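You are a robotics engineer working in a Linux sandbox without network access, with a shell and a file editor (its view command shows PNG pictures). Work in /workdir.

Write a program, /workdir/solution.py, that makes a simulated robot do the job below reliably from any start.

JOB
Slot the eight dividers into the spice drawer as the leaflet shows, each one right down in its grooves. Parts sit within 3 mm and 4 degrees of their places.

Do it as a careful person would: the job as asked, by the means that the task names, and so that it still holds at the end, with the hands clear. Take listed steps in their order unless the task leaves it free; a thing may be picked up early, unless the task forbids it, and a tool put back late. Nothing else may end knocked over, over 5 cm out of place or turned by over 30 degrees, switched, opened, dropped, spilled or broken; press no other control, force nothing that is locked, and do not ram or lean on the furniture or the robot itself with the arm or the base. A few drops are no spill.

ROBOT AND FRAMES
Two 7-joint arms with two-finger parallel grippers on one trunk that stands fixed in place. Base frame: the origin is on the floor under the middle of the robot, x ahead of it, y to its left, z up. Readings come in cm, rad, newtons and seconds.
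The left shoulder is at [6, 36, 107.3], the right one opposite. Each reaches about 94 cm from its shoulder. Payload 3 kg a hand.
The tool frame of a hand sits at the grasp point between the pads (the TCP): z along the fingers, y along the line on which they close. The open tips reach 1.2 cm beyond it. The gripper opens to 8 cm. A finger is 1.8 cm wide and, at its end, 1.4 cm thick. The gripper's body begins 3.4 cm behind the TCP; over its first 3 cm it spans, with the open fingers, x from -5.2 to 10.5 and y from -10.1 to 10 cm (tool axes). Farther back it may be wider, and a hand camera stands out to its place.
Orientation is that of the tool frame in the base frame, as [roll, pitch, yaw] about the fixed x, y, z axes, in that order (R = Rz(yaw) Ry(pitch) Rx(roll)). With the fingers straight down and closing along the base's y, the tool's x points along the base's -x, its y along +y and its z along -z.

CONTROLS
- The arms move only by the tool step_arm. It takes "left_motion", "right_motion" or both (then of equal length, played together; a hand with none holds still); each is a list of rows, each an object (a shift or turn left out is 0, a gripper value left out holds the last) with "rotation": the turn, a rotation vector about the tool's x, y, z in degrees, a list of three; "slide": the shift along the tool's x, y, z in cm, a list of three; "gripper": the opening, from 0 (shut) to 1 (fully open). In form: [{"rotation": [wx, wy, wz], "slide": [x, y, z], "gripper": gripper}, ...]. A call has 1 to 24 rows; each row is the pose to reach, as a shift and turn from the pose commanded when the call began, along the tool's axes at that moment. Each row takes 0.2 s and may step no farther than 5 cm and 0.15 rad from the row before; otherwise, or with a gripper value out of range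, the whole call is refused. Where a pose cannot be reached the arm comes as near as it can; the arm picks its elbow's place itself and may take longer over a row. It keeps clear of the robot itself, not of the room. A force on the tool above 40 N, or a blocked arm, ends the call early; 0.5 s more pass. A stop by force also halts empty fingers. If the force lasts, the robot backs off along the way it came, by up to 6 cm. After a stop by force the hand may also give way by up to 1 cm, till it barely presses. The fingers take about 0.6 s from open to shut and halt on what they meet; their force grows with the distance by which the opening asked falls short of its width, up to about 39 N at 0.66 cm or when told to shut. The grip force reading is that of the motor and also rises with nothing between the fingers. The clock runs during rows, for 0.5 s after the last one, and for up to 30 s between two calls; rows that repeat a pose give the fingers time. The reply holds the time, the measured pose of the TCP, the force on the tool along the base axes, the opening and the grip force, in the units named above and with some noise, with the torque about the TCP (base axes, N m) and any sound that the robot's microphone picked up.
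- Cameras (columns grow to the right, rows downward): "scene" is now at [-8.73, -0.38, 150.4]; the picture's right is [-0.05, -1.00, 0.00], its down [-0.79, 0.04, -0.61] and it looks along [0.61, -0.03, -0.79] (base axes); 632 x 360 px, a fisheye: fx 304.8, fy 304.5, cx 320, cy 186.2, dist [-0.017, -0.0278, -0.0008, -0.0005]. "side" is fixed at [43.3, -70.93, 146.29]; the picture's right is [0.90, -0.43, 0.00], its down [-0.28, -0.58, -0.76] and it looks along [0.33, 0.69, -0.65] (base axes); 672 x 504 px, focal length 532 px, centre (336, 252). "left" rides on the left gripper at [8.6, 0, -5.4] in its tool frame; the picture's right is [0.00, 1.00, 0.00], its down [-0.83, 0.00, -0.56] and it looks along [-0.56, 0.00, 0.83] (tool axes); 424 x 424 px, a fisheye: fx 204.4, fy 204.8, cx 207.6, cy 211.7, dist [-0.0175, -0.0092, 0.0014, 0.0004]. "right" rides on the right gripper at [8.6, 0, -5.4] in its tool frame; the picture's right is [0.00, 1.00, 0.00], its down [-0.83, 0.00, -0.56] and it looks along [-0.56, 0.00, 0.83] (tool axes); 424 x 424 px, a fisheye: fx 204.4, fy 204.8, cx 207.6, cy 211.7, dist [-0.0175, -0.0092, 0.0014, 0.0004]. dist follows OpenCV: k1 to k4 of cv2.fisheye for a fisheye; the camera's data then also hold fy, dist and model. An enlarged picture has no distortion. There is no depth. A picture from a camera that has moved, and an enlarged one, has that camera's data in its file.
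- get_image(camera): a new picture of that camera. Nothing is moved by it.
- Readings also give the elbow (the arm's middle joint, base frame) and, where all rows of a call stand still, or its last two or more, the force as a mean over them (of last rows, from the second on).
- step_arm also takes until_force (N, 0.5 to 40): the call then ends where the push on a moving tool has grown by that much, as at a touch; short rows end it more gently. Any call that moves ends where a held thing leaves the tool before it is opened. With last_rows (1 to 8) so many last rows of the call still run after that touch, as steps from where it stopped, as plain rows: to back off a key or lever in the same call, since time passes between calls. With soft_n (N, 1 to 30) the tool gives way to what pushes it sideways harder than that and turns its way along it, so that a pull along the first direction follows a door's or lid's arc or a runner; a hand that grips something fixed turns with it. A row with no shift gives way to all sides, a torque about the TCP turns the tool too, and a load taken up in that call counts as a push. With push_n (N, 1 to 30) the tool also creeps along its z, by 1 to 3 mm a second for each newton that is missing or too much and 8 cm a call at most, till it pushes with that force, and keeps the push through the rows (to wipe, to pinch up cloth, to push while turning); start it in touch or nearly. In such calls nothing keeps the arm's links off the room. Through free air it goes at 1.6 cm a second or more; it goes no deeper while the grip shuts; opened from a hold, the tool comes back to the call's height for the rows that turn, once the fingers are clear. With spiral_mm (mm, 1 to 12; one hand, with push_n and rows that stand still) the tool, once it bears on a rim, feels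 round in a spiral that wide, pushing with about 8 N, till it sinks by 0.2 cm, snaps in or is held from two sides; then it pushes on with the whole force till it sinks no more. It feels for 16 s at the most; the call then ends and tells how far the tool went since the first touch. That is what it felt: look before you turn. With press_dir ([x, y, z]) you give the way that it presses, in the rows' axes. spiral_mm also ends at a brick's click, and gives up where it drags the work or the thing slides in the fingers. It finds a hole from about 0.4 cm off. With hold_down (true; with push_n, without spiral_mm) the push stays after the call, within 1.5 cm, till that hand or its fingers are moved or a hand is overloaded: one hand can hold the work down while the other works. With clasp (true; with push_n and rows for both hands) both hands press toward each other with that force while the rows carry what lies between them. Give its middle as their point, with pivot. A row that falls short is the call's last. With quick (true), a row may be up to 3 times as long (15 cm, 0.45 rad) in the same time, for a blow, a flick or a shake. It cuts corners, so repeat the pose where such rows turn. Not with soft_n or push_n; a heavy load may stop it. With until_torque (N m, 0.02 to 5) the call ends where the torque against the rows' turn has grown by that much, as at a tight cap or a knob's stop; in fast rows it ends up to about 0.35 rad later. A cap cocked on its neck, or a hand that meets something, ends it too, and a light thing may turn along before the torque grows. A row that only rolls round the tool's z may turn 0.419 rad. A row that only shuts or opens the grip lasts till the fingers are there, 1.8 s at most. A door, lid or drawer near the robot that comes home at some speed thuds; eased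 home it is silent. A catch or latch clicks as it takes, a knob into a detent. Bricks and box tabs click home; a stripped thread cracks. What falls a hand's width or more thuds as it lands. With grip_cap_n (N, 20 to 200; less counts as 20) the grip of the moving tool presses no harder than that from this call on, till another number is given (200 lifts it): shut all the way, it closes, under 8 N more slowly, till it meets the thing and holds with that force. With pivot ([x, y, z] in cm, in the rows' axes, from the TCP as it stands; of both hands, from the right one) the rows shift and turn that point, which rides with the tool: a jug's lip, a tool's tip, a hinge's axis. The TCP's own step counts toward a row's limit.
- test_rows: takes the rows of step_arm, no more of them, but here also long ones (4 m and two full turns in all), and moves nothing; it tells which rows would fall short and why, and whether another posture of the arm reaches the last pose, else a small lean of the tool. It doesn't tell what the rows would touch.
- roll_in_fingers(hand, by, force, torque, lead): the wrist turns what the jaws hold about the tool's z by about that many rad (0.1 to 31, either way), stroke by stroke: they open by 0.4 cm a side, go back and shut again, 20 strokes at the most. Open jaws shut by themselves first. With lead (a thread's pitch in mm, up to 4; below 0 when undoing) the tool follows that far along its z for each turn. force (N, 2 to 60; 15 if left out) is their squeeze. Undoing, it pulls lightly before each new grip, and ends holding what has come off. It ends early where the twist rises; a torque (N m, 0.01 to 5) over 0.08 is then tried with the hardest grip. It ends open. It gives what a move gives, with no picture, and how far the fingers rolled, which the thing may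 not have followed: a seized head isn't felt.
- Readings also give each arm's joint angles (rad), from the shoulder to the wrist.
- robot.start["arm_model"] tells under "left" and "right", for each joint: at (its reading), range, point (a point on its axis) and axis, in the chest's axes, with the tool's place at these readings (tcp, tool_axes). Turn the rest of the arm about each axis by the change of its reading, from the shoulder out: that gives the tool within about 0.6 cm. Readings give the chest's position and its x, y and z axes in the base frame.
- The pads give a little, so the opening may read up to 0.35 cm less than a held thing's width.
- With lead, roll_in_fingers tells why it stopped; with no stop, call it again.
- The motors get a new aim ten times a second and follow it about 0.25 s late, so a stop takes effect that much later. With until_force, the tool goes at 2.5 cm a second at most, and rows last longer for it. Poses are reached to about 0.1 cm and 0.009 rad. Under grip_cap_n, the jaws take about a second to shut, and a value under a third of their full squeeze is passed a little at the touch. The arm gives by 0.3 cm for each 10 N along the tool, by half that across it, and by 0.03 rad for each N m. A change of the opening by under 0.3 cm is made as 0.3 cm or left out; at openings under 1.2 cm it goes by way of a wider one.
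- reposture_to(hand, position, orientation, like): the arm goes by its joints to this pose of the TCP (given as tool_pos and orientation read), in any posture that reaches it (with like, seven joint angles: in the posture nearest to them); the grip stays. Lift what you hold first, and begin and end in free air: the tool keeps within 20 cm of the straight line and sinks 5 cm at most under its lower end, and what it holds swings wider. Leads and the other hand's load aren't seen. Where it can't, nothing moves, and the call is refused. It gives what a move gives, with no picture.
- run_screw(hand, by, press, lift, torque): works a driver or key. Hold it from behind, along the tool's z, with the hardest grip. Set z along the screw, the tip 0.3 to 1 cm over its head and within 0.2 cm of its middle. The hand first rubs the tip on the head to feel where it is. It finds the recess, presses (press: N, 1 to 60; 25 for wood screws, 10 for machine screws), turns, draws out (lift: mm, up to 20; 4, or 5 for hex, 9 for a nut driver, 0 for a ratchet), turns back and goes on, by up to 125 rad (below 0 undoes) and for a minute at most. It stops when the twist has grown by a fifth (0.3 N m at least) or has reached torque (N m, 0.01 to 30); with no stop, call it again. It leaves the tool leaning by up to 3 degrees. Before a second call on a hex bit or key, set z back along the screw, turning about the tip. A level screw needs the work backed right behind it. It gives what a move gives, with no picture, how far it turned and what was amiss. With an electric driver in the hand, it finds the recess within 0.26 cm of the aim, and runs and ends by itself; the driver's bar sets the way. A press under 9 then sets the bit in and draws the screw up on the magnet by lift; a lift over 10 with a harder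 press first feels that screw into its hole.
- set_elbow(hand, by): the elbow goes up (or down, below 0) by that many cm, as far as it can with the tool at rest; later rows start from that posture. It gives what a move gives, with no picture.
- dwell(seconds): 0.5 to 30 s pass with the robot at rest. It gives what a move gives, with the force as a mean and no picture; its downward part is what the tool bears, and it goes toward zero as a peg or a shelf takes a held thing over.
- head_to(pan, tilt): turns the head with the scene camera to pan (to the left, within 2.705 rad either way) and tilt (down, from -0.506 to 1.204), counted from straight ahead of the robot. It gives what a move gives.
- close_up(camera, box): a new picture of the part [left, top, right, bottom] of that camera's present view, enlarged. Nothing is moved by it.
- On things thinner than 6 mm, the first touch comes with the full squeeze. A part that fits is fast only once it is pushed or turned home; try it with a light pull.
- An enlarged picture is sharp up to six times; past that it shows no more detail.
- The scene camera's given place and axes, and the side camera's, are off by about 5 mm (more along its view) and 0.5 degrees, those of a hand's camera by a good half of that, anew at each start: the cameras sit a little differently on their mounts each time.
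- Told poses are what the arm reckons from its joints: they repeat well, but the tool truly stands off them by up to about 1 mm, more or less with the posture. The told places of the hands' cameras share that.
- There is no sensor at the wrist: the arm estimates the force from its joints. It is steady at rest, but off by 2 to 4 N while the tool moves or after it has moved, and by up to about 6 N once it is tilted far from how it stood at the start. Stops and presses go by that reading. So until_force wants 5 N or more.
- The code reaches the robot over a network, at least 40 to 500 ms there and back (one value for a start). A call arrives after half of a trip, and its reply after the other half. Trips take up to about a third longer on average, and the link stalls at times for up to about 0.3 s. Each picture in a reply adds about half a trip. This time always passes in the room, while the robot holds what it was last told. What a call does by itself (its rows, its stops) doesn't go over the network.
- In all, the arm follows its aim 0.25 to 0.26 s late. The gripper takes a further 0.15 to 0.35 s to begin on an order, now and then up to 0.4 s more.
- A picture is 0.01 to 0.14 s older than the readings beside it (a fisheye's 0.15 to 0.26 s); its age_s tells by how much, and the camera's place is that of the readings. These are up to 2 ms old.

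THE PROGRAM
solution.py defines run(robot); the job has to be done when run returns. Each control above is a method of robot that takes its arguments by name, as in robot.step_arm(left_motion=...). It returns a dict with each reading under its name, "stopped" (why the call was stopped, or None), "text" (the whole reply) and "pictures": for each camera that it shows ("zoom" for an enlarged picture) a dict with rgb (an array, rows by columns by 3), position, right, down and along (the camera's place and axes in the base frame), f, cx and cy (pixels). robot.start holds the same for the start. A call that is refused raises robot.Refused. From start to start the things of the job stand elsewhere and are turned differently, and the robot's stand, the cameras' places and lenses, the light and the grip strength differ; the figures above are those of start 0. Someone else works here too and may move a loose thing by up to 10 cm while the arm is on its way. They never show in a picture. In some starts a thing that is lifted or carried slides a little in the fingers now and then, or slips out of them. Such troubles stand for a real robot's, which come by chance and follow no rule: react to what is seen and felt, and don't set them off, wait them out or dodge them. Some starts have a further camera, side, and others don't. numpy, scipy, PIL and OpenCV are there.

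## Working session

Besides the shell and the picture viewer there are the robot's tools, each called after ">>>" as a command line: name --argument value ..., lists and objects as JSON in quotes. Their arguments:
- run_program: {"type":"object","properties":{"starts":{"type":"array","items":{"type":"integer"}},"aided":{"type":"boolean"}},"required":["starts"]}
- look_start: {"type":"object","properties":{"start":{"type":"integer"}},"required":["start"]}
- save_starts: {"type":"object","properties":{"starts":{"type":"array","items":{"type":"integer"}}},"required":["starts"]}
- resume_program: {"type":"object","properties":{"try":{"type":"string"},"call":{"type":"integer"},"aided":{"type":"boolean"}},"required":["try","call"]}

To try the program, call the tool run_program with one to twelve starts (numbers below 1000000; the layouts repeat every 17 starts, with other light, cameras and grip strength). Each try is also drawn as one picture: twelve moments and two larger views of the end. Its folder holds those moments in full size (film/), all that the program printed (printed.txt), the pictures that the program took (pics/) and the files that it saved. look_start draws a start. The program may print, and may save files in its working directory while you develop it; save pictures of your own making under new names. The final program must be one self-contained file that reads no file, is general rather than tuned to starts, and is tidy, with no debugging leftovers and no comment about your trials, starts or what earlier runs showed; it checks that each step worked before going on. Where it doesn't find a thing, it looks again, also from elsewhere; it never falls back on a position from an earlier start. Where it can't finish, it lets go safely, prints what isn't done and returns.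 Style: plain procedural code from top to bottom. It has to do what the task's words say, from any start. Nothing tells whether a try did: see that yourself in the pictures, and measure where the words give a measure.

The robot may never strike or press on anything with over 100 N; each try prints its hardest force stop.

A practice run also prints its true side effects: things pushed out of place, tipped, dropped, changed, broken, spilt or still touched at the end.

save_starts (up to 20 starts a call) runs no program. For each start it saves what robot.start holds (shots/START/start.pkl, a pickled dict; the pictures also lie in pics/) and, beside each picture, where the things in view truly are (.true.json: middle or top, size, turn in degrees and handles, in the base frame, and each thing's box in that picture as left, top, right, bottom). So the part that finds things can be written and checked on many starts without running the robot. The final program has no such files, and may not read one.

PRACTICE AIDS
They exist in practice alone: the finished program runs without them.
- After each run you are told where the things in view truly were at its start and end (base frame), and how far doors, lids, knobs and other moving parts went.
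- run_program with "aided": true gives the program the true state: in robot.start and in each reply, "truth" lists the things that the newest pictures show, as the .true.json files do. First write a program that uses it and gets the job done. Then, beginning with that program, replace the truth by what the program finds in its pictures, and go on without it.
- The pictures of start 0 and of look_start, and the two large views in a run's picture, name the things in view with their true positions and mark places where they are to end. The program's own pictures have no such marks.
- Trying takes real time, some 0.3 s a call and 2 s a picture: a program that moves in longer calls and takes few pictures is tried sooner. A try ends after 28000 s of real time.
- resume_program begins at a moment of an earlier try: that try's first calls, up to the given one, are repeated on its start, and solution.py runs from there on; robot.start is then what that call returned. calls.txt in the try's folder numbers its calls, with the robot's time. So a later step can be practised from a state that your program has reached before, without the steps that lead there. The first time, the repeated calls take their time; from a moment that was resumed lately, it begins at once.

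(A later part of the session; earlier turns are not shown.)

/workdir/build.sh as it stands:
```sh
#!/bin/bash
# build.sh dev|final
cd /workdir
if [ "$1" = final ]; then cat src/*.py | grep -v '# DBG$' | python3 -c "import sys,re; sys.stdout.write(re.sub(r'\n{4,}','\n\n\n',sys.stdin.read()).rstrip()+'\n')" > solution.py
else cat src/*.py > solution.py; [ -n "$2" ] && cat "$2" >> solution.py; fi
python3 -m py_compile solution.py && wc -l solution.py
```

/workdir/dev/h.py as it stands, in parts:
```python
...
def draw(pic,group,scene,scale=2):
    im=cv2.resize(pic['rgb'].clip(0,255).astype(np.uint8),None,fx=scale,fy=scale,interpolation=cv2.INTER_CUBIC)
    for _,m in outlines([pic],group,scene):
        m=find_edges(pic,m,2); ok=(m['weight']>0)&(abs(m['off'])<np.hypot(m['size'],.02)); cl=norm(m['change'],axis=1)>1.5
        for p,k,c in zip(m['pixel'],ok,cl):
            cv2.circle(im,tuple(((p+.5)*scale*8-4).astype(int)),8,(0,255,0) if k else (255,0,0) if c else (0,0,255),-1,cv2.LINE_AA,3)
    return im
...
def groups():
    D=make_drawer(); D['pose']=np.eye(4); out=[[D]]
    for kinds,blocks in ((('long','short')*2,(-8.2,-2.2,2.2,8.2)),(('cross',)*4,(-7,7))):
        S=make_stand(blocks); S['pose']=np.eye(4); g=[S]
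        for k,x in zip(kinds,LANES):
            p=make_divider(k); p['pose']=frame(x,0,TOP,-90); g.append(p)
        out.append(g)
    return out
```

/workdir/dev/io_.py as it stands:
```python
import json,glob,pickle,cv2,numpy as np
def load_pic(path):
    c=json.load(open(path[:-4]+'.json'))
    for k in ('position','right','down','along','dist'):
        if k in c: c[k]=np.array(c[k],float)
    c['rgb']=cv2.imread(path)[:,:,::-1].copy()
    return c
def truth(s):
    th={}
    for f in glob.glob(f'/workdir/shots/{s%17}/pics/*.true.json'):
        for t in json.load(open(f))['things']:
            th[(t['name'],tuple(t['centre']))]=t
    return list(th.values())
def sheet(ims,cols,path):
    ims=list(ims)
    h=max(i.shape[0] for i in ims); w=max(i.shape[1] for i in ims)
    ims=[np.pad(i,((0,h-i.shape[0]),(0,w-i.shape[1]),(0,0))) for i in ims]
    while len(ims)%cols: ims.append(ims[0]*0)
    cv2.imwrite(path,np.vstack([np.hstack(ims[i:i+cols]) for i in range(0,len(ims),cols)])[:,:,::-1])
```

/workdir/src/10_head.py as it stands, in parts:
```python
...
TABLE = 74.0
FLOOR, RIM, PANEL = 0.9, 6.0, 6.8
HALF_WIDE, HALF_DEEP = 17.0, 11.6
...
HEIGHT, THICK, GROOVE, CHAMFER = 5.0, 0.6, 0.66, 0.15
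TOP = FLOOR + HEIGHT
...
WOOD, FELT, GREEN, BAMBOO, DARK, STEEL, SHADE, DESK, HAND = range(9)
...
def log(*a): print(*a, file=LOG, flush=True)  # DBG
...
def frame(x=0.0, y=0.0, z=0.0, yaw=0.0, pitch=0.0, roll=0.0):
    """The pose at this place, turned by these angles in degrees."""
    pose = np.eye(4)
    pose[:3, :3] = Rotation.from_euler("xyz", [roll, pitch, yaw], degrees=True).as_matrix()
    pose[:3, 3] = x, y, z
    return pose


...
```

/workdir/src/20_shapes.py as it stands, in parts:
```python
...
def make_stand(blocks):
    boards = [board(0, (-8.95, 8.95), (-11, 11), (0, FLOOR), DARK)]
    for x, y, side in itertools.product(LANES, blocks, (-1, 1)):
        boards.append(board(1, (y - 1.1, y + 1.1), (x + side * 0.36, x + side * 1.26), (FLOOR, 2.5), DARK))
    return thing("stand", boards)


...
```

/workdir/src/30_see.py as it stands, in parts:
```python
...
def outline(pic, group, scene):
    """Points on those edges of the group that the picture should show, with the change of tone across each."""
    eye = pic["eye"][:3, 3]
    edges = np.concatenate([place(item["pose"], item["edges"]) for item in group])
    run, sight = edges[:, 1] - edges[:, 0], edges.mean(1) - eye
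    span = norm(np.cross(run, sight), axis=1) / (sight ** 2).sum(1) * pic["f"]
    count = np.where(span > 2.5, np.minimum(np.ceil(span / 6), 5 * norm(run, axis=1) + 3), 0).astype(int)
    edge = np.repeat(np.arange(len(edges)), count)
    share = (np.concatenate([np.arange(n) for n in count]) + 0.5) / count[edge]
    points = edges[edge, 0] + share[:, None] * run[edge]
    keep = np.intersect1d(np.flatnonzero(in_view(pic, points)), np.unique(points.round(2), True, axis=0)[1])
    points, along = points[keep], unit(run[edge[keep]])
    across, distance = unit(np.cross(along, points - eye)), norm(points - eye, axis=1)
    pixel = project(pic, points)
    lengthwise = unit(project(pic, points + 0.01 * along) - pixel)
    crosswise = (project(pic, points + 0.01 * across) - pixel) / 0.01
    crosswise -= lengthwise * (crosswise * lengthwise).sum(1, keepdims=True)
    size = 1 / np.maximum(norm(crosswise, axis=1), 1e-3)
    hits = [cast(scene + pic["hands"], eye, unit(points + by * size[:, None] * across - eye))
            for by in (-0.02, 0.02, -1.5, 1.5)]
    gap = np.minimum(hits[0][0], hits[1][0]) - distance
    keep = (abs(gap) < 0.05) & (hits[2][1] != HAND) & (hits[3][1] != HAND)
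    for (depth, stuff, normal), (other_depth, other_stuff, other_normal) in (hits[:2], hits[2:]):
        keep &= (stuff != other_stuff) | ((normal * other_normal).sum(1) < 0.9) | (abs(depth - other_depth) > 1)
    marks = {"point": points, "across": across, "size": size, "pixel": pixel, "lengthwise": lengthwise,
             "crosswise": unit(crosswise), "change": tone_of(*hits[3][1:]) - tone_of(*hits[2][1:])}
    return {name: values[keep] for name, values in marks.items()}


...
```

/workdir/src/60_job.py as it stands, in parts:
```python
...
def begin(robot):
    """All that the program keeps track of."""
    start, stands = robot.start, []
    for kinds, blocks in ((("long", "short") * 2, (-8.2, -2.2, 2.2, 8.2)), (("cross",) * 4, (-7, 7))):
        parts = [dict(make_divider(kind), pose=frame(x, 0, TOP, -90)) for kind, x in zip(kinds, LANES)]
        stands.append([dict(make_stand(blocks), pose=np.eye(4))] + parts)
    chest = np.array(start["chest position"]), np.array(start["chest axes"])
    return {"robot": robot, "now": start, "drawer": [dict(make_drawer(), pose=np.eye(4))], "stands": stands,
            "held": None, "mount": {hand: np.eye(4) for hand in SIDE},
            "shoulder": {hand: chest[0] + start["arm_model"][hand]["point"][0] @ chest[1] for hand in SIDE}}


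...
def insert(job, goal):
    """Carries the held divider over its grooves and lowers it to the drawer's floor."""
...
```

View /workdir/runs/008_start3/film.png

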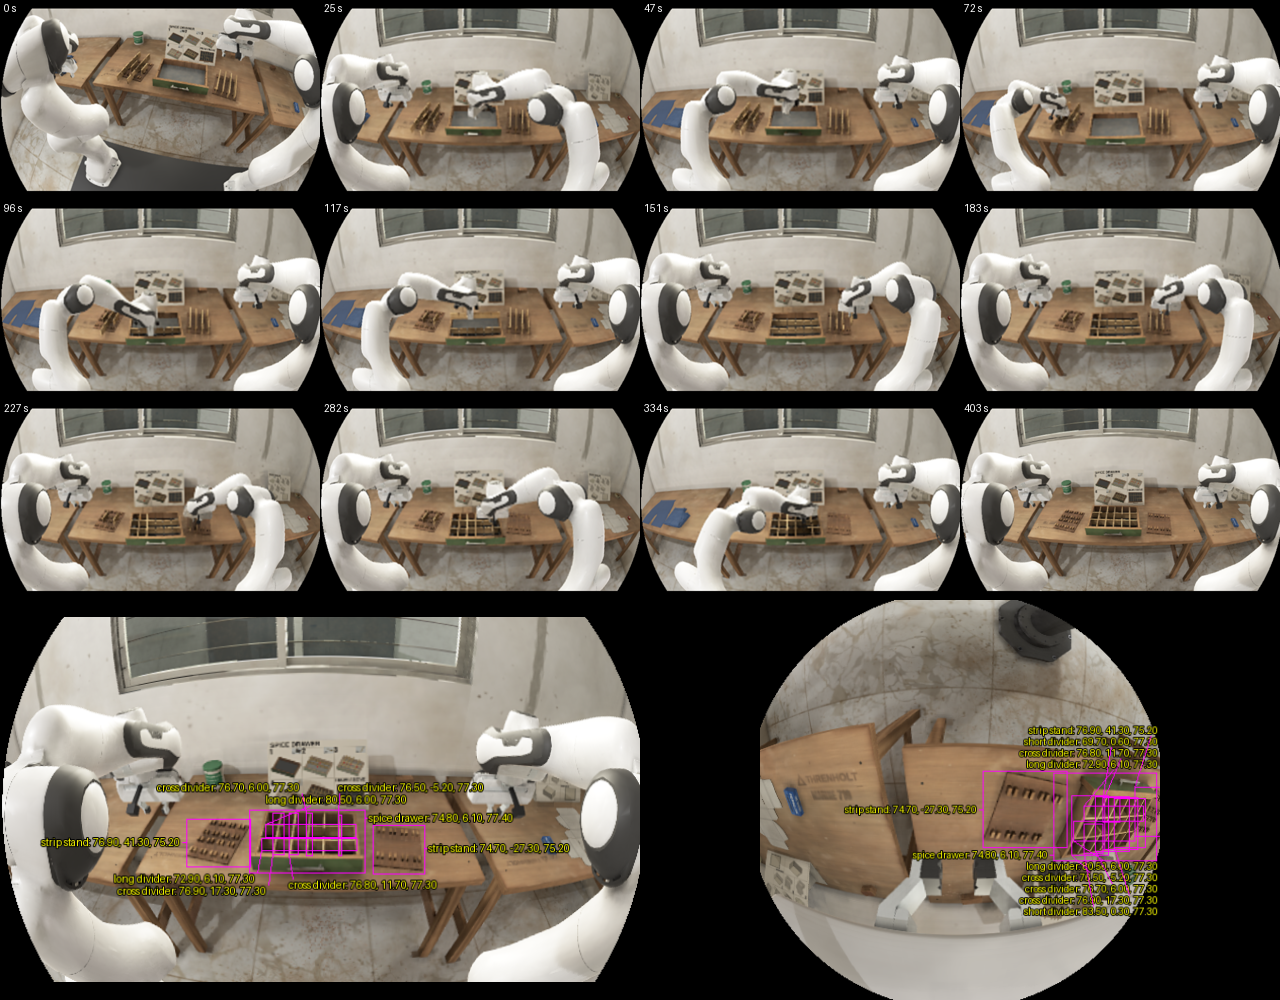

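```bash
cd /workdir; grep -v '^  move' runs/008_start3/log.txt | cut -c1-170
```

```text
survey drawer (77.91 5.98 74.80 | -90.09 0.16 0.50) 0.88
survey stand (78.36 41.27 74.64 | -101.13 0.23 0.33) 0.79
survey stand (75.65 -27.22 74.55 | 80.15 -0.02 -0.20) 0.76
locate stand (74.65 -26.87 73.85 | 80.36 0.26 0.30) 0.86 [ 0.17  1.05 -0.69  0.86  0.49  0.37]
locate drawer (76.83 6.17 73.80 | -89.79 -0.08 -0.26) 0.87 [-0.18 -1.09 -0.98 -1.34 -0.41  0.53]
calibrate right [ 0.05 -0.06 -0.12 -0.02 -0.5   0.1 ] (76.91 6.13 73.99 | -89.74 -0.07 -0.02) [np.float64(0.89), np.float64(0.86), np.float64(0.73)]
edge 56.6860727026039 0.4621229198254193
locate stand (76.99 40.90 73.64 | -101.09 -0.28 -0.20) 0.71 [ 0.63 -1.28 -0.99 -0.91 -0.89  0.08]
locate drawer (77.01 5.90 73.57 | -89.83 -0.07 -0.54) 0.8 [ 0.23  0.1  -0.42 -0.9  -0.   -0.17]
calibrate left [ 0.21  0.32 -0.28 -0.07 -0.94 -0.1 ] (77.06 6.27 73.98 | -89.79 -0.07 -0.02) [np.float64(0.79), np.float64(0.69), np.float64(0.71)]
edge 57.088952278071304 0.38042023487018717
spot [-9. -2.  0.] [7.5 7.5 6.5 7.4 7.5 7.5 5.9 7.5] 94
locate drawer (77.03 6.24 74.04 | -89.84 0.02 -0.03) 0.8 [ 0.03 -0.03  0.06 -0.03  0.14 -0.09]
  grip left 2.81 31.1 [-2.0, 1.2, 1.7] None
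  grip left 4.83 0.0 [0.3, -0.3, 0.5] None
locate drawer (68.61 4.94 74.04 | -87.56 0.02 -0.07) 0.72 [-0.37  0.24  0.04 -0.13  0.03  2.58]
===== ('long', 0.0, np.float64(-3.8), 0) 62.1
locate stand (76.99 41.27 74.02 | -100.96 0.04 0.07) 0.71 [-0.36 -0.07  0.38  0.48  0.57  0.21]
part long 0.94 [ 0.    0.01  0.    0.08  0.   -0.03]
  grip left 0.6 31.2 [0.2, 0.4, 1.9] None
locate drawer (68.66 4.95 74.00 | -87.50 -0.04 0.02) 0.75 [-0.01  0.06 -0.04  0.15 -0.1   0.1 ]
held long 0.95 [ 0.08 -0.13 -0.01 -0.01 -0.02 -0.13] in drawer (-0.07 -3.76 12.57 | 179.73 -0.09 0.10)
locate drawer (68.66 4.96 74.00 | -87.50 -0.02 0.00) 0.75 [-0.01 -0.    0.   -0.02  0.04 -0.  ]
held long 0.95 [ 0.04  0.02  0.05 -0.   -0.09  0.11] in drawer (-0.01 -3.82 11.49 | -179.81 -0.12 0.09)
locate drawer (68.64 4.95 74.00 | -87.52 -0.03 0.02) 0.76 [ 0.01 -0.02 -0.01  0.03 -0.01 -0.03]
held long 0.96 [-0.04  0.03 -0.05 -0.01 -0.61 -0.11] in drawer (-0.00 -3.80 9.58 | 179.86 -0.65 -0.26)
down (0.03 -3.82 5.83 | 179.91 -0.30 0.09)
  grip left 1.77 0.0 [-1.2, 0.3, -0.4] None
locate drawer (68.61 4.94 74.00 | -87.53 -0.08 0.11) 0.8 [ 0.01 -0.03  0.    0.17 -0.09 -0.03]
seated 0.95
===== ('long', 0.0, np.float64(3.8), 0) 99.9
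locate stand (76.96 41.23 74.02 | -101.07 -0.07 0.04) 0.73 [ 0.04 -0.03  0.   -0.06 -0.19 -0.18]
part long 0.92 [-0.01 -0.01  0.01 -0.11 -0.01  0.03]
  grip left 0.57 31.0 [-1.1, 1.2, 2.1] None
locate drawer (68.63 4.93 74.03 | -87.55 -0.14 -0.04) 0.79 [ 0.01  0.01  0.03 -0.27 -0.11 -0.04]
held long 0.93 [ 0.04 -0.07  0.01 -0.01 -0.17 -0.12] in drawer (-0.08 3.93 12.42 | -179.81 0.03 -0.14)
locate drawer (68.64 4.94 74.03 | -87.55 -0.10 -0.03) 0.81 [-0.01  0.02  0.01  0.01  0.07  0.01]
held long 0.94 [ 0.02 -0.03  0.02 -0.   -0.   -0.03] in drawer (0.04 3.80 11.56 | -179.84 -0.05 -0.13)
locate drawer (68.63 4.96 74.01 | -87.56 -0.09 -0.04) 0.86 [-0.02 -0.01 -0.02 -0.    0.02 -0.03]
held long 0.92 [ 0.01  0.   -0.02 -0.03 -0.15  0.21] in drawer (-0.03 3.79 9.70 | -179.99 0.28 -0.15)
down (0.05 3.75 5.83 | 179.78 -0.24 0.15)
  grip left 1.77 0.1 [0.9, -0.1, 0.1] None
locate drawer (68.62 4.92 74.01 | -87.53 -0.09 0.07) 0.83 [ 0.05 -0.02 -0.    0.19 -0.    0.06]
seated 0.95
===== ('cross', np.float64(-11.2), 0.0, 90) 136.5
locate stand (74.70 -26.94 74.01 | 80.38 0.07 0.04) 0.84 [-0.06 -0.06  0.16 -0.45 -0.33  0.03]
part cross 0.89 [ 0.23  0.   -0.    0.05  0.01 -0.02]
  grip right 0.55 31.2 [1.2, 1.0, 0.6] None
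locate drawer (68.45 4.81 73.95 | -87.61 -0.08 -0.21) 0.79 [ 0.1  -0.18 -0.06 -0.49  0.01 -0.15]
held cross 0.85 [-0.08 -0.11 -0.15 -0.    2.67 -0.14] in drawer (-11.18 0.09 12.48 | 90.08 1.14 -0.01)
locate drawer (68.46 4.81 73.96 | -87.58 -0.02 -0.11) 0.78 [0.01 0.02 0.01 0.16 0.11 0.06]
held cross 0.87 [ 0.02 -0.07 -0.01  0.01  0.16 -0.07] in drawer (-11.25 0.05 11.45 | 90.23 0.36 -0.29)
locate drawer (68.44 4.80 73.97 | -87.65 0.04 -0.21) 0.77 [ 0.   -0.02  0.01 -0.17  0.1  -0.13]
held cross 0.85 [ 0.03  0.04 -0.09  0.    0.51 -0.03] in drawer (-11.27 0.00 9.58 | 90.13 0.27 -0.06)
down (-11.22 0.08 5.91 | 90.24 0.04 -0.05)
  grip right 1.75 0.0 [2.8, 2.3, 0.5] None
locate drawer (68.44 4.78 73.98 | -87.51 -0.02 -0.04) 0.91 [ 0.02  0.    0.    0.3  -0.1   0.25]
seated 0.89
===== ('cross', np.float64(-5.6), 0.0, 90) 178.2
locate stand (74.65 -27.11 74.07 | 80.52 0.11 0.05) 0.84 [-0.18  0.02  0.05  0.01  0.06  0.24]
part cross 0.94 [ 0.04  0.01 -0.    0.    0.    0.02]
  grip right 0.57 31.1 [-0.6, 1.3, -0.2] None
locate drawer (68.47 4.83 74.00 | -87.51 0.02 0.13) 0.72 [-0.05  0.03  0.02  0.3   0.06 -0.01]
held cross 0.95 [ 0.02 -0.11 -0.08 -0.    0.22 -0.19] in drawer (-5.46 0.01 12.39 | 89.79 0.48 0.07)
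locate drawer (68.48 4.82 74.03 | -87.52 0.05 0.16) 0.76 [ 0.02  0.01  0.03  0.05  0.05 -0.02]
held cross 0.96 [-0.01 -0.02  0.06 -0.   -0.45 -0.01] in drawer (-5.61 -0.03 11.57 | 89.62 -0.49 -0.07)
locate drawer (68.47 4.84 73.99 | -87.52 0.08 0.02) 0.79 [-0.02 -0.   -0.04 -0.24  0.05  0.01]
held cross 0.96 [-0.01  0.03 -0.01 -0.    0.06  0.04] in drawer (-5.57 -0.01 9.70 | 90.04 0.15 0.13)
down (-5.63 0.01 5.86 | 90.04 -0.02 0.13)
  grip right 1.77 0.1 [0.5, 0.2, 0.6] None
locate drawer (68.44 4.78 73.99 | -87.52 -0.09 0.03) 0.83 [ 0.06 -0.03 -0.    0.02 -0.28  0.  ]
seated 0.88
===== ('cross', np.float64(0.0), 0.0, 90) 219.1
locate stand (74.67 -27.13 74.04 | 80.56 0.07 0.07) 0.8 [-0.01 -0.03 -0.03  0.03 -0.07  0.08]
part cross 0.94 [ 0.03  0.01 -0.   -0.    0.    0.1 ]
  grip right 0.57 31.0 [0.5, 1.6, -0.3] None
locate drawer (68.46 4.82 73.99 | -87.55 -0.11 0.16) 0.72 [-0.04  0.02  0.    0.22 -0.05 -0.06]
held cross 0.9 [-0.05 -0.13 -0.12 -0.    1.   -0.26] in drawer (0.14 -0.01 12.37 | 90.13 0.85 0.02)
locate drawer (68.46 4.84 73.98 | -87.57 -0.10 0.17) 0.78 [-0.02 -0.   -0.01  0.02  0.02 -0.04]
held cross 0.95 [-0.01  0.    0.03 -0.   -0.54 -0.07] in drawer (0.04 -0.00 11.58 | 90.11 -0.19 -0.11)
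locate drawer (68.45 4.82 74.01 | -87.61 -0.11 0.18) 0.81 [ 0.02 -0.    0.03  0.02 -0.02 -0.06]
held cross 0.96 [ 0.   -0.01  0.07 -0.   -0.19  0.  ] in drawer (-0.02 0.04 9.83 | 90.15 -0.23 -0.10)
down (-0.02 0.06 5.82 | 90.09 0.06 -0.10)
  grip right 1.77 0.0 [1.0, 2.6, 1.6] None
locate drawer (68.44 4.82 73.97 | -87.50 -0.01 0.04) 0.85 [ 0.   -0.02 -0.04 -0.25  0.17  0.18]
seated 0.86
===== ('cross', np.float64(11.2), 0.0, 90) 255.6
locate stand (74.65 -27.15 74.04 | 80.60 0.04 0.04) 0.73 [-0.02  0.01 -0.   -0.05 -0.04  0.07]
part cross 0.94 [ 0.03  0.01 -0.   -0.    0.01  0.05]
  grip right 0.55 31.0 [-0.2, 0.8, -0.3] None
locate drawer (68.47 4.80 73.98 | -87.41 -0.03 0.12) 0.8 [ 0.02  0.03  0.01  0.14 -0.02  0.16]
held cross 0.82 [-0.01 -0.13 -0.06  0.    1.25 -0.29] in drawer (11.30 -0.08 12.45 | 89.97 0.65 0.12)
locate drawer (68.47 4.79 73.97 | -87.46 -0.10 0.12) 0.82 [ 0.01  0.   -0.01  0.   -0.13 -0.09]
held cross 0.9 [ 0.01 -0.01  0.03  0.   -0.58 -0.03] in drawer (11.23 -0.04 11.62 | 90.00 -0.60 0.07)
locate drawer (68.48 4.82 73.96 | -87.47 -0.11 0.13) 0.81 [-0.03  0.01 -0.01  0.02 -0.01 -0.02]
held cross 0.96 [-0.    0.04  0.04  0.   -0.37  0.07] in drawer (11.17 0.05 9.69 | 90.05 -0.34 -0.10)
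down (11.17 0.01 5.86 | 90.00 0.12 0.02)
  grip right 1.75 0.0 [1.2, 1.4, -0.3] None
locate drawer (68.44 4.81 73.93 | -87.52 -0.04 -0.00) 0.87 [ 0.02 -0.04 -0.03 -0.24  0.12 -0.09]
seated 0.88
===== ('short', np.float64(5.6), 6.9, -90) 293.2
locate stand (77.02 41.24 74.01 | -100.98 0.02 0.07) 0.6 [-0.02  0.06 -0.01  0.05  0.15  0.15]
part short 0.84 [ 0.02 -0.    0.    0.   -0.    0.01]
  grip left 0.6 31.0 [0.1, 0.7, 1.6] None
locate drawer (68.64 4.99 73.91 | -87.50 0.03 0.18) 0.87 [-0.18  0.21 -0.02  0.31  0.12  0.04]
held short 0.85 [ 0.1  -0.03  0.19  0.02  2.06 -0.07] in drawer (5.72 6.57 12.72 | -90.01 0.95 0.30)
locate drawer (68.64 4.97 73.91 | -87.50 0.05 0.24) 0.84 [ 0.02  0.   -0.    0.11  0.03 -0.01]
held short 0.64 [ 0.01  0.01  0.03  0.    0.34 -0.03] in drawer (5.58 6.89 11.54 | -89.85 0.22 0.27)
locate drawer (68.63 4.95 73.92 | -87.54 0.03 0.24) 0.84 [ 0.02 -0.01  0.01 -0.01 -0.04 -0.07]
held short 0.66 [0.04 0.01 0.06 0.01 0.86 0.07] in drawer (5.62 6.92 9.74 | -89.82 0.20 0.14)
down (5.65 6.88 6.24 | -89.99 0.26 0.14)
  grip left 1.79 0.1 [-0.4, 0.9, 1.0] None
locate drawer (68.63 4.95 73.93 | -87.52 0.02 0.14) 0.89 [ 0.   -0.    0.01 -0.16 -0.02  0.04]
seated 0.85
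===== ('short', np.float64(5.6), -6.9, 90) 337.2
locate stand (76.97 41.25 74.08 | -100.96 -0.09 0.04) 0.58 [-0.   -0.05  0.07 -0.05 -0.2   0.04]
part short 0.89 [-0.12 -0.02 -0.   -0.03 -0.01 -0.08]
  grip left 0.53 31.3 [-0.8, 1.1, 2.1] None
locate drawer (68.59 4.93 73.90 | -87.45 -0.12 -0.36) 0.82 [ 0.02 -0.04 -0.03 -0.88 -0.25  0.12]
held short 0.64 [ 0.25 -0.01  0.02  0.02 -3.18 -0.24] in drawer (5.59 -6.78 12.49 | 89.60 -2.26 0.23)
locate drawer (68.58 4.95 73.91 | -87.46 -0.13 -0.36) 0.81 [-0.03 -0.01  0.01 -0.01 -0.01 -0.03]
held short 0.71 [-0.03  0.02 -0.11  0.02  0.77  0.03] in drawer (5.66 -7.01 11.32 | 89.76 0.58 -0.16)
locate drawer (68.57 4.95 73.92 | -87.46 -0.12 -0.37) 0.82 [ 0.   -0.01  0.01 -0.01  0.02 -0.  ]
held short 0.73 [ 0.06 -0.03  0.11  0.01  1.23  0.02] in drawer (5.55 -6.78 9.83 | 90.17 0.25 -0.06)
down (5.60 -6.90 5.90 | 90.34 0.02 0.12)
  grip left 1.84 0.2 [-0.7, 0.4, 1.1] None
locate drawer (68.54 4.95 73.95 | -87.62 -0.12 -0.13) 0.8 [ 0.   -0.03  0.03  0.42 -0.01 -0.27]
seated 0.84
locate drawer (68.51 4.90 73.94 | -87.63 -0.11 -0.01) 0.84 [ 0.04 -0.03 -0.01  0.21  0.02 -0.02]
  grip left 2.81 30.6 [-1.6, 0.0, 1.0] None
  grip left 4.81 0.1 [-0.9, 0.0, 0.2] None
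locate drawer (76.77 5.99 73.92 | -90.92 -0.15 0.04) 0.86 [ 0.02  0.02 -0.08  0.07 -0.27 -0.04]
```

```bash
cd /workdir; ls -la --time-style=full-iso runs/008_start3 | head -12; ls runs/008_start3 | grep held | tr '\n' ' '; du -sh runs/008_start3; df -h /workdir | tail -1
cat > dev/v.py <<'E'
# v.py run n1 n2 ... : overlay of notes
from h import *
import sys
def load(run,n):
    f=glob.glob(f'/workdir/runs/{run}*/n{int(n):03d}_{n2k.get(n,"")}*.pkl'); N=pickle.load(open(f[0],'rb'))
    for p in N['pics']: p['rgb']=p['rgb'].astype(np.float32)
    return N
n2k={}
def note_(run,tag):
    n,_,k=tag.partition(':')
    N=pickle.load(open(sorted(glob.glob(f'/workdir/runs/{run}*/n{int(n):03d}_{k}*.pkl'))[0],'rb'))
    for p in N['pics']: p['rgb']=p['rgb'].astype(np.float32)
    return N
if __name__=='__main__':
    ims=[]
    for tag in sys.argv[2:]:
        N=note_(sys.argv[1],tag)
        for p in N['pics']: ims.append(draw(p,N.get('group',N['scene']),N['scene'],1.3))
    sheet(ims,3,'/workdir/view/a.png')
E
python3 dev/v.py 008 80:held 91:held 94:held
```

```text
total 105324
drwxr-xr-x  4 agent agent    4096 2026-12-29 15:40:08.267400057 +0000 .
drwxr-xr-x 29 agent agent    4096 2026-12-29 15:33:59.843384517 +0000 ..
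-rw-r--r--  1 agent agent    6758 1970-01-01 00:00:00.000000000 +0000 calls.txt
drwxr-xr-x  2 agent agent    4096 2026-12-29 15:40:08.235400055 +0000 film
-rw-r--r--  1 agent agent 1493364 1970-01-01 00:00:00.000000000 +0000 film.png
-rw-r--r--  1 agent agent   40037 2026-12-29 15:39:55.407399514 +0000 log.txt
-rw-r--r--  1 agent agent 1332490 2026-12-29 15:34:13.241538501 +0000 n002_survey.pkl
-rw-r--r--  1 agent agent  673854 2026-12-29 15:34:18.394009626 +0000 n003_locate.pkl
-rw-r--r--  1 agent agent  673830 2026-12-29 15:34:20.828850737 +0000 n004_locate.pkl
-rw-r--r--  1 agent agent 1771991 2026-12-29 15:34:25.798584952 +0000 n006_calibrate.pkl
-rw-r--r--  1 agent agent  673851 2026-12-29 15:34:30.757402729 +0000 n007_locate.pkl
n016_held.pkl n019_held.pkl n022_held.pkl n027_held.pkl n030_held.pkl n033_held.pkl n038_held.pkl n041_held.pkl n044_held.pkl n049_held.pkl n052_held.pkl n055_held.pkl n060_held.pkl n063_held.pkl n066_held.pkl n071_held.pkl n074_held.pkl n077_held.pkl n082_held.pkl n085_held.pkl n088_held.pkl n093_held.pkl n096_held.pkl n099_held.pkl 130M	runs/008_start3
/dev/vda        252G  1.8G   80G   3% /Traceback (most recent call last):
  File "/workdir/dev/v.py", line 17, in <module>
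    N=note_(sys.argv[1],tag)
  File "/workdir/dev/v.py", line 11, in note_
    N=pickle.load(open(sorted(glob.glob(f'/workdir/runs/{run}*/n{int(n):03d}_{k}*.pkl'))[0],'rb'))
                       ~~~~~~~~~~~~~~~~~~~~~~~~~~~~~~~~~~~~~~~~~~~~~~~~~~~~~~~~~~~~~~~~~^^^
IndexError: list index out of range
```

```bash
cd /workdir; python3 dev/v.py 008 38:held 82:held 93:held
```

```text
(no output)
```

View /workdir/view/a.png

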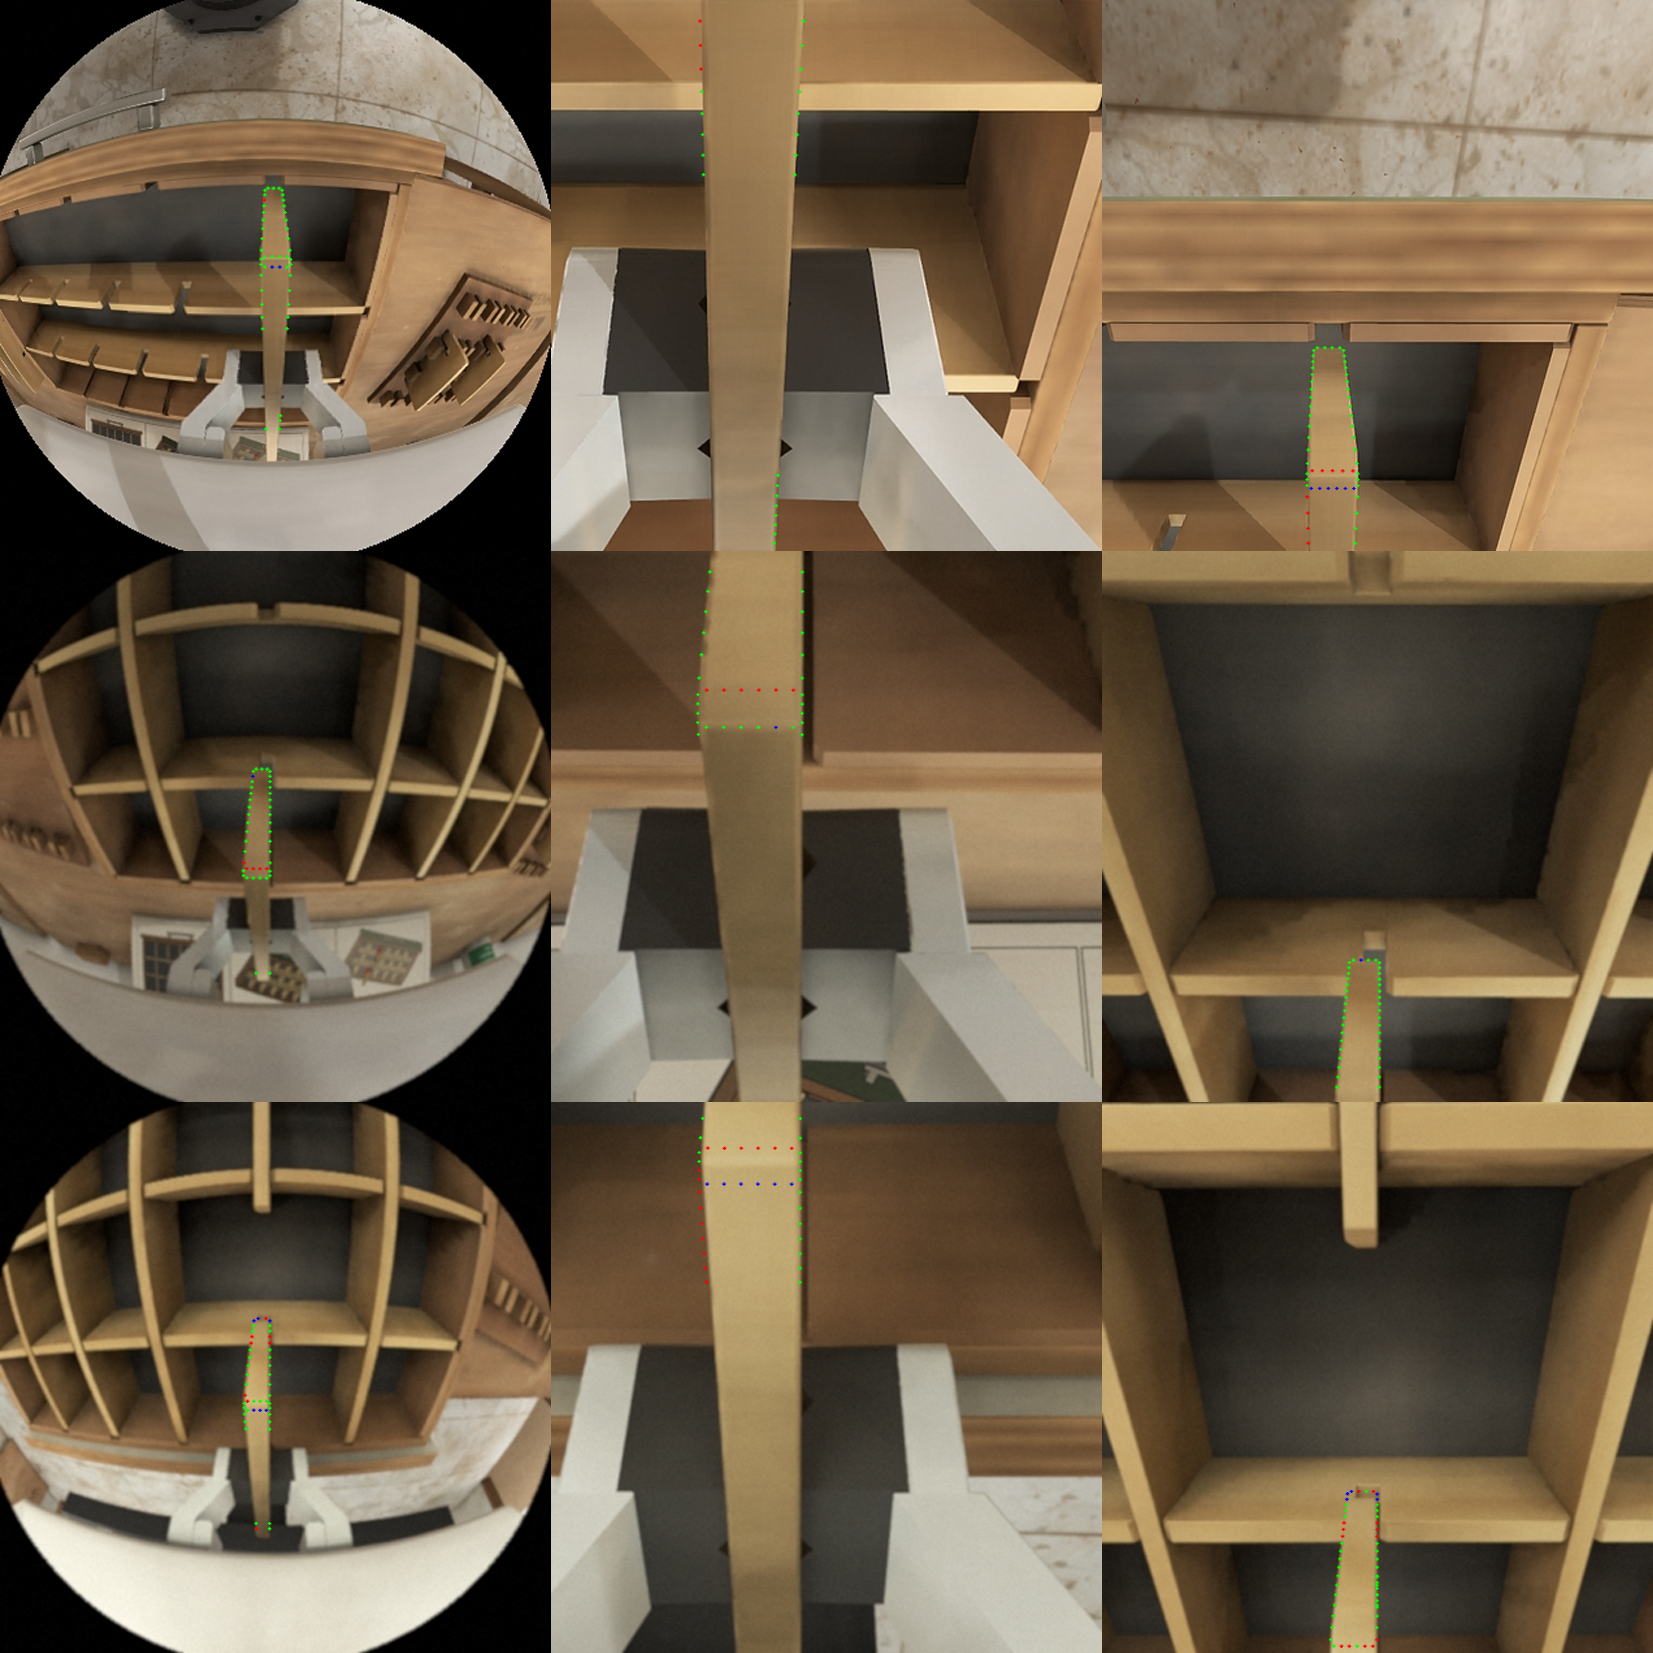

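```bash
cd /workdir; python3 - <<'E'
import sys; sys.path.insert(0,'dev')
from h import *
ims=[load_pic(f'runs/007_start3/pics/{n}.png')['rgb'] for n in ('017_zoom','036_zoom','056_zoom')]
ims=[cv2.resize(i,None,fx=1,fy=1) for i in ims]
sheet(ims,3,'view/a.png')
E
```

```text
(no output)
```

View /workdir/view/a.png

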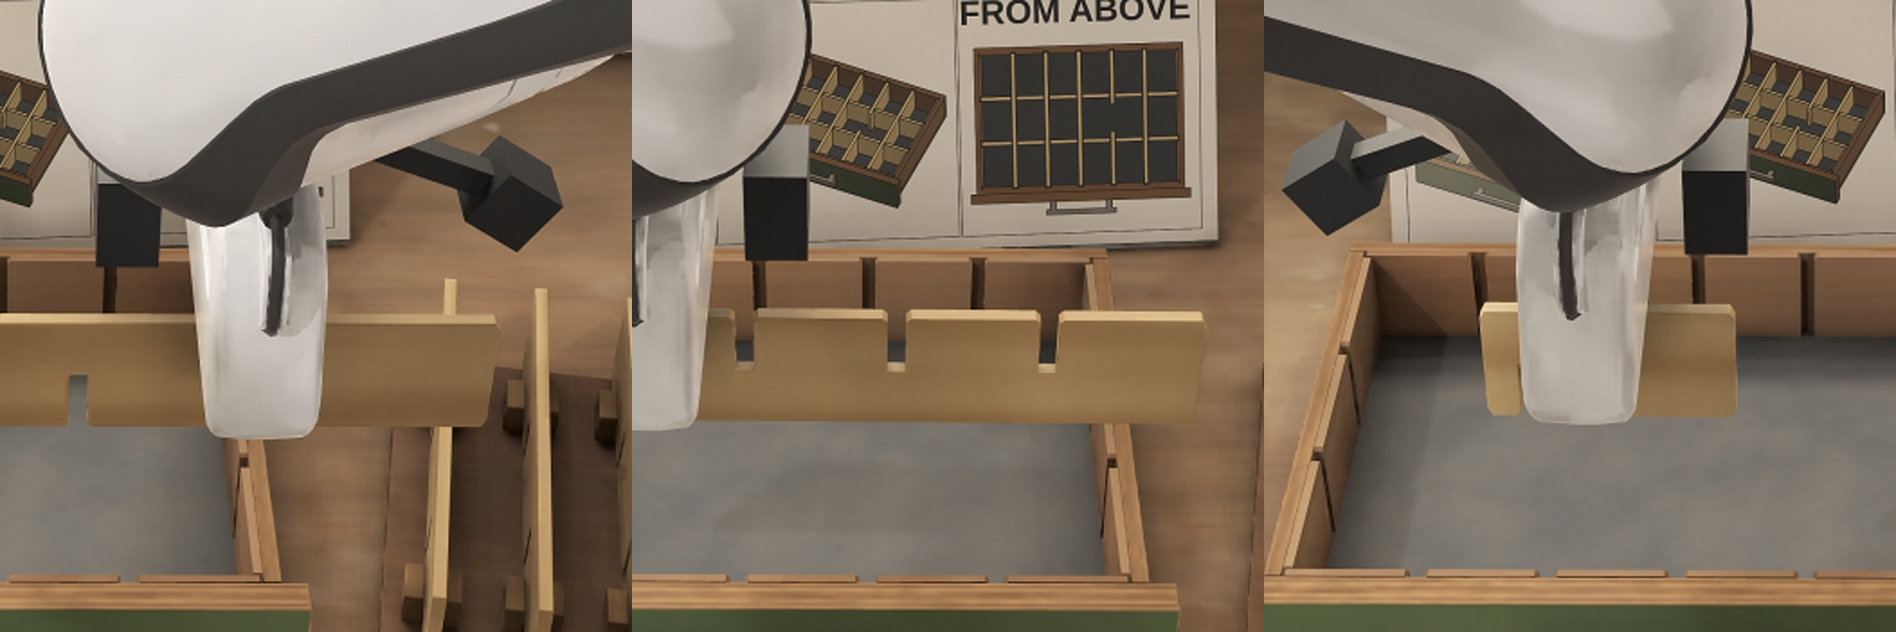

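```bash
cd /workdir; python3 - <<'E'
import re
def sub(f,a,b):
    s=open(f).read(); assert a in s,(f,a); open(f,'w').write(s.replace(a,b))
sub('src/10_head.py','FLOOR, RIM, PANEL = 0.9, 6.0, 6.8','FLOOR, RIM, PANEL, BASE = 0.8, 6.0, 6.8, 0.9')
sub('src/20_shapes.py','(-11, 11), (0, FLOOR), DARK)','(-11, 11), (0, BASE), DARK)')
sub('src/20_shapes.py','(FLOOR, 2.5), DARK','(BASE, 2.5), DARK')
sub('src/60_job.py','frame(x, 0, TOP, -90)','frame(x, 0, BASE + HEIGHT, -90)')
sub('dev/h.py','frame(x,0,TOP,-90)','frame(x,0,5.9,-90)')
sub('src/30_see.py','''    keep = (abs(gap) < 0.05) & (hits[2][1] != HAND) & (hits[3][1] != HAND)
''','''    keep = abs(gap) < 0.05
    for depth, stuff, _ in hits[2:]:
        keep &= (stuff != HAND) | (depth > distance)
''')
E
cat > dev/tail_obs.py <<'E'


_run = run
def run(robot):
    import traceback
    try:
        _run(robot)
    except Exception:
        log(traceback.format_exc()); print('FAILED', traceback.format_exc()[-200:])
        robot.get_image(camera='scene'); robot.get_image(camera='left'); robot.get_image(camera='right')
E
./build.sh dev dev/tail_obs.py
```

```text
854 solution.py
```

>>> run_program --starts '[17,18,19,21,22,23]'

```text
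start 17: the program ran to its end; ended at 485 s after 336 calls; force stops 0; side effects: none; picture: runs/009_start17/film.png
truly, at the start (base frame, cm): spice drawer middle [79.1, 6.0, 77.4], turned -97.0 degrees; long divider middle [83.2, 47.1, 77.4], turned 3.0 degrees; long divider middle [83.6, 38.1, 77.4], turned 3.0 degrees; cross divider middle [70.0, -23.4, 77.4], turned 26.0 degrees; cross divider middle [72.0, -27.5, 77.4], turned 26.0 degrees; cross divider middle [74.0, -31.5, 77.4], turned 26.0 degrees; cross divider middle [75.9, -35.6, 77.4], turned 26.0 degrees; short divider middle [83.4, 42.6, 77.4], turned 3.0 degrees; short divider middle [83.8, 33.6, 77.4], turned 3.0 degrees; strip stand middle [73.0, -29.5, 75.2], turned -64.0 degrees; strip stand middle [83.5, 40.4, 75.2], turned -87.0 degrees
truly, at the end (base frame, cm): spice drawer middle [78.9, 6.1, 77.4], turned -98.0 degrees; long divider middle [77.0, 6.3, 77.3], turned -98.0 degrees; long divider middle [84.6, 5.3, 77.3], turned -97.0 degrees; cross divider middle [79.3, -5.3, 77.3], turned -8.0 degrees; cross divider middle [80.8, 5.8, 77.3], turned -7.0 degrees; cross divider middle [81.5, 11.4, 77.3], turned -7.0 degrees; cross divider middle [82.2, 16.9, 77.3], turned -7.0 degrees; short divider middle [86.9, -0.7, 77.3], turned -7.0 degrees; short divider middle [73.3, 1.2, 77.3], turned 173.0 degrees; strip stand middle [72.9, -29.4, 75.2], turned -64.0 degrees

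start 18: the program ran to its end; ended at 489 s after 331 calls; force stops 0; side effects: none; picture: runs/009_start18/film.png
truly, at the start (base frame, cm): spice drawer middle [79.3, 7.4, 77.4], turned -93.0 degrees; long divider middle [81.3, 45.6, 77.4], turned 2.0 degrees; long divider middle [81.6, 36.6, 77.4], turned 2.0 degrees; cross divider middle [71.7, -22.9, 77.4], turned 32.0 degrees; cross divider middle [74.2, -26.7, 77.4], turned 32.0 degrees; cross divider middle [76.6, -30.5, 77.4], turned 32.0 degrees; cross divider middle [79.0, -34.3, 77.4], turned 32.0 degrees; short divider middle [81.4, 41.1, 77.4], turned 2.0 degrees; short divider middle [81.7, 32.1, 77.4], turned 2.0 degrees; strip stand middle [75.4, -28.6, 75.2], turned -58.0 degrees
truly, at the end (base frame, cm): spice drawer middle [79.0, 7.0, 77.4], turned -95.0 degrees; long divider middle [77.0, 7.2, 77.3], turned -95.0 degrees; long divider middle [84.6, 6.6, 77.3], turned -95.0 degrees; cross divider middle [79.8, -4.3, 77.3], turned -5.0 degrees; cross divider middle [80.8, 6.9, 77.3], turned -5.0 degrees; cross divider middle [81.3, 12.5, 77.3], turned -5.0 degrees; cross divider middle [81.8, 18.0, 77.3], turned -5.0 degrees; short divider middle [87.2, 0.7, 77.3], turned -5.0 degrees; short divider middle [73.5, 1.9, 77.3], turned 175.0 degrees; strip stand middle [75.4, -28.7, 75.2], turned -58.0 degrees

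start 19: the program ran to its end; ended at 457 s after 331 calls; force stops 0; side effects: none; picture: runs/009_start19/film.png
truly, at the start (base frame, cm): spice drawer middle [75.1, 10.9, 77.4], turned 92.0 degrees; long divider middle [74.7, 50.0, 77.4], turned -1.0 degrees; long divider middle [74.5, 41.0, 77.4], turned -1.0 degrees; cross divider middle [83.6, -16.1, 77.4], turned 13.0 degrees; cross divider middle [84.6, -20.5, 77.4], turned 13.0 degrees; cross divider middle [85.6, -24.9, 77.4], turned 13.0 degrees; cross divider middle [86.6, -29.3, 77.4], turned 13.0 degrees; short divider middle [74.6, 45.5, 77.4], turned -1.0 degrees; short divider middle [74.5, 36.5, 77.4], turned -1.0 degrees; strip stand middle [74.6, 43.3, 75.2], turned -91.0 degrees
truly, at the end (base frame, cm): spice drawer middle [75.0, 10.5, 77.4], turned 91.0 degrees; long divider middle [76.9, 10.5, 77.3], turned -89.0 degrees; long divider middle [69.3, 10.3, 77.3], turned -89.0 degrees; cross divider middle [73.1, 10.4, 77.3], turned 1.0 degrees; cross divider middle [73.2, 4.8, 77.3], turned 1.0 degrees; cross divider middle [73.3, -0.8, 77.3], turned 1.0 degrees; cross divider middle [73.0, 21.6, 77.3], turned 1.0 degrees; short divider middle [66.2, 15.9, 77.3], turned -179.0 degrees; short divider middle [80.0, 16.1, 77.3], turned 1.0 degrees; strip stand middle [74.6, 43.4, 75.2], turned -91.0 degrees

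start 21: the program ran to its end; ended at 517 s after 334 calls; force stops 0; side effects: none; picture: runs/009_start21/film.png
truly, at the start (base frame, cm): spice drawer middle [74.0, 3.4, 77.4], turned -87.0 degrees; long divider middle [85.2, 42.3, 77.4], turned 3.0 degrees; long divider middle [85.7, 33.3, 77.4], turned 3.0 degrees; cross divider middle [82.6, -28.0, 77.4], turned 24.0 degrees; cross divider middle [84.5, -32.1, 77.4], turned 24.0 degrees; cross divider middle [86.3, -36.2, 77.4], turned 24.0 degrees; cross divider middle [88.1, -40.3, 77.4], turned 24.0 degrees; short divider middle [85.4, 37.8, 77.4], turned 3.0 degrees; short divider middle [85.9, 28.8, 77.4], turned 3.0 degrees; strip stand middle [85.4, -34.1, 75.2], turned -66.0 degrees
truly, at the end (base frame, cm): spice drawer middle [73.7, 3.1, 77.4], turned -88.0 degrees; long divider middle [71.8, 3.0, 77.3], turned -88.0 degrees; long divider middle [79.4, 3.3, 77.3], turned -88.0 degrees; cross divider middle [75.2, 14.3, 77.3], turned 2.0 degrees; cross divider middle [75.4, 8.7, 77.3], turned 2.0 degrees; cross divider middle [75.6, 3.1, 77.3], turned 2.0 degrees; cross divider middle [75.9, -8.1, 77.3], turned 2.0 degrees; short divider middle [82.7, -2.3, 77.3], turned 1.0 degrees; short divider middle [68.9, -2.7, 77.3], turned -178.0 degrees

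start 22: the program ran to its end; ended at 382 s after 286 calls; force stops 0; side effects: none; picture: runs/009_start22/film.png
truly, at the start (base frame, cm): spice drawer middle [75.6, 6.7, 77.4], turned -93.0 degrees; long divider middle [76.4, 45.9, 77.4], turned 15.0 degrees; long divider middle [78.8, 37.3, 77.4], turned 15.0 degrees; cross divider middle [85.5, -21.0, 77.4], turned -15.0 degrees; cross divider middle [84.4, -25.4, 77.4], turned -15.0 degrees; cross divider middle [83.3, -29.7, 77.4], turned -15.0 degrees; cross divider middle [82.1, -34.1, 77.4], turned -15.0 degrees; short divider middle [77.6, 41.6, 77.4], turned 15.0 degrees; short divider middle [79.9, 32.9, 77.4], turned 15.0 degrees; strip stand middle [83.8, -27.6, 75.2], turned -105.0 degrees
truly, at the end (base frame, cm): spice drawer middle [71.0, 6.6, 77.4], turned -87.0 degrees; long divider middle [69.1, 6.5, 77.3], turned 93.0 degrees; long divider middle [76.7, 6.9, 77.3], turned -87.0 degrees; cross divider middle [73.4, -4.5, 77.3], turned 3.0 degrees; cross divider middle [72.9, 6.7, 77.3], turned 3.0 degrees; cross divider middle [72.6, 12.3, 77.3], turned 3.0 degrees; cross divider middle [72.3, 17.8, 77.3], turned 3.0 degrees; short divider middle [80.0, 1.4, 77.3], turned 3.0 degrees; short divider middle [78.9, 32.7, 77.4], turned 15.0 degrees; strip stand middle [78.2, 39.5, 75.2], turned -75.0 degrees
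FAILED ^^^^^^^^^^^^^^^^^^^^^^^^^^^^^
  File "solution.py", line 502, in go
    raise Trouble(f"the {hand} hand did not get where it was sent")
<run_path>.Trouble: the left hand did not get where it was sent

start 23: the program ran to its end; ended at 407 s after 329 calls; force stops 0; side effects: none; picture: runs/009_start23/film.png
truly, at the start (base frame, cm): spice drawer middle [84.4, 1.6, 77.4], turned -80.0 degrees; long divider middle [80.8, 40.7, 77.4], turned -2.0 degrees; long divider middle [80.5, 31.7, 77.4], turned -2.0 degrees; cross divider middle [77.7, -25.7, 77.4], turned 9.0 degrees; cross divider middle [78.4, -30.2, 77.4], turned 9.0 degrees; cross divider middle [79.0, -34.6, 77.4], turned 9.0 degrees; cross divider middle [79.7, -39.1, 77.4], turned 9.0 degrees; short divider middle [80.6, 36.2, 77.4], turned -2.0 degrees; short divider middle [80.3, 27.2, 77.4], turned -2.0 degrees; strip stand middle [78.7, -32.4, 75.2], turned -81.0 degrees
truly, at the end (base frame, cm): spice drawer middle [84.1, 1.6, 77.4], turned -80.0 degrees; long divider middle [82.3, 1.3, 77.3], turned -80.0 degrees; long divider middle [89.7, 2.6, 77.3], turned -80.0 degrees; cross divider middle [87.9, -9.1, 77.3], turned 10.0 degrees; cross divider middle [86.0, 2.0, 77.3], turned 10.0 degrees; cross divider middle [85.0, 7.5, 77.3], turned 10.0 degrees; cross divider middle [84.1, 13.0, 77.3], turned 10.0 degrees; short divider middle [93.7, -2.4, 77.3], turned 10.0 degrees; short divider middle [80.2, -4.7, 77.3], turned -170.0 degrees
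```

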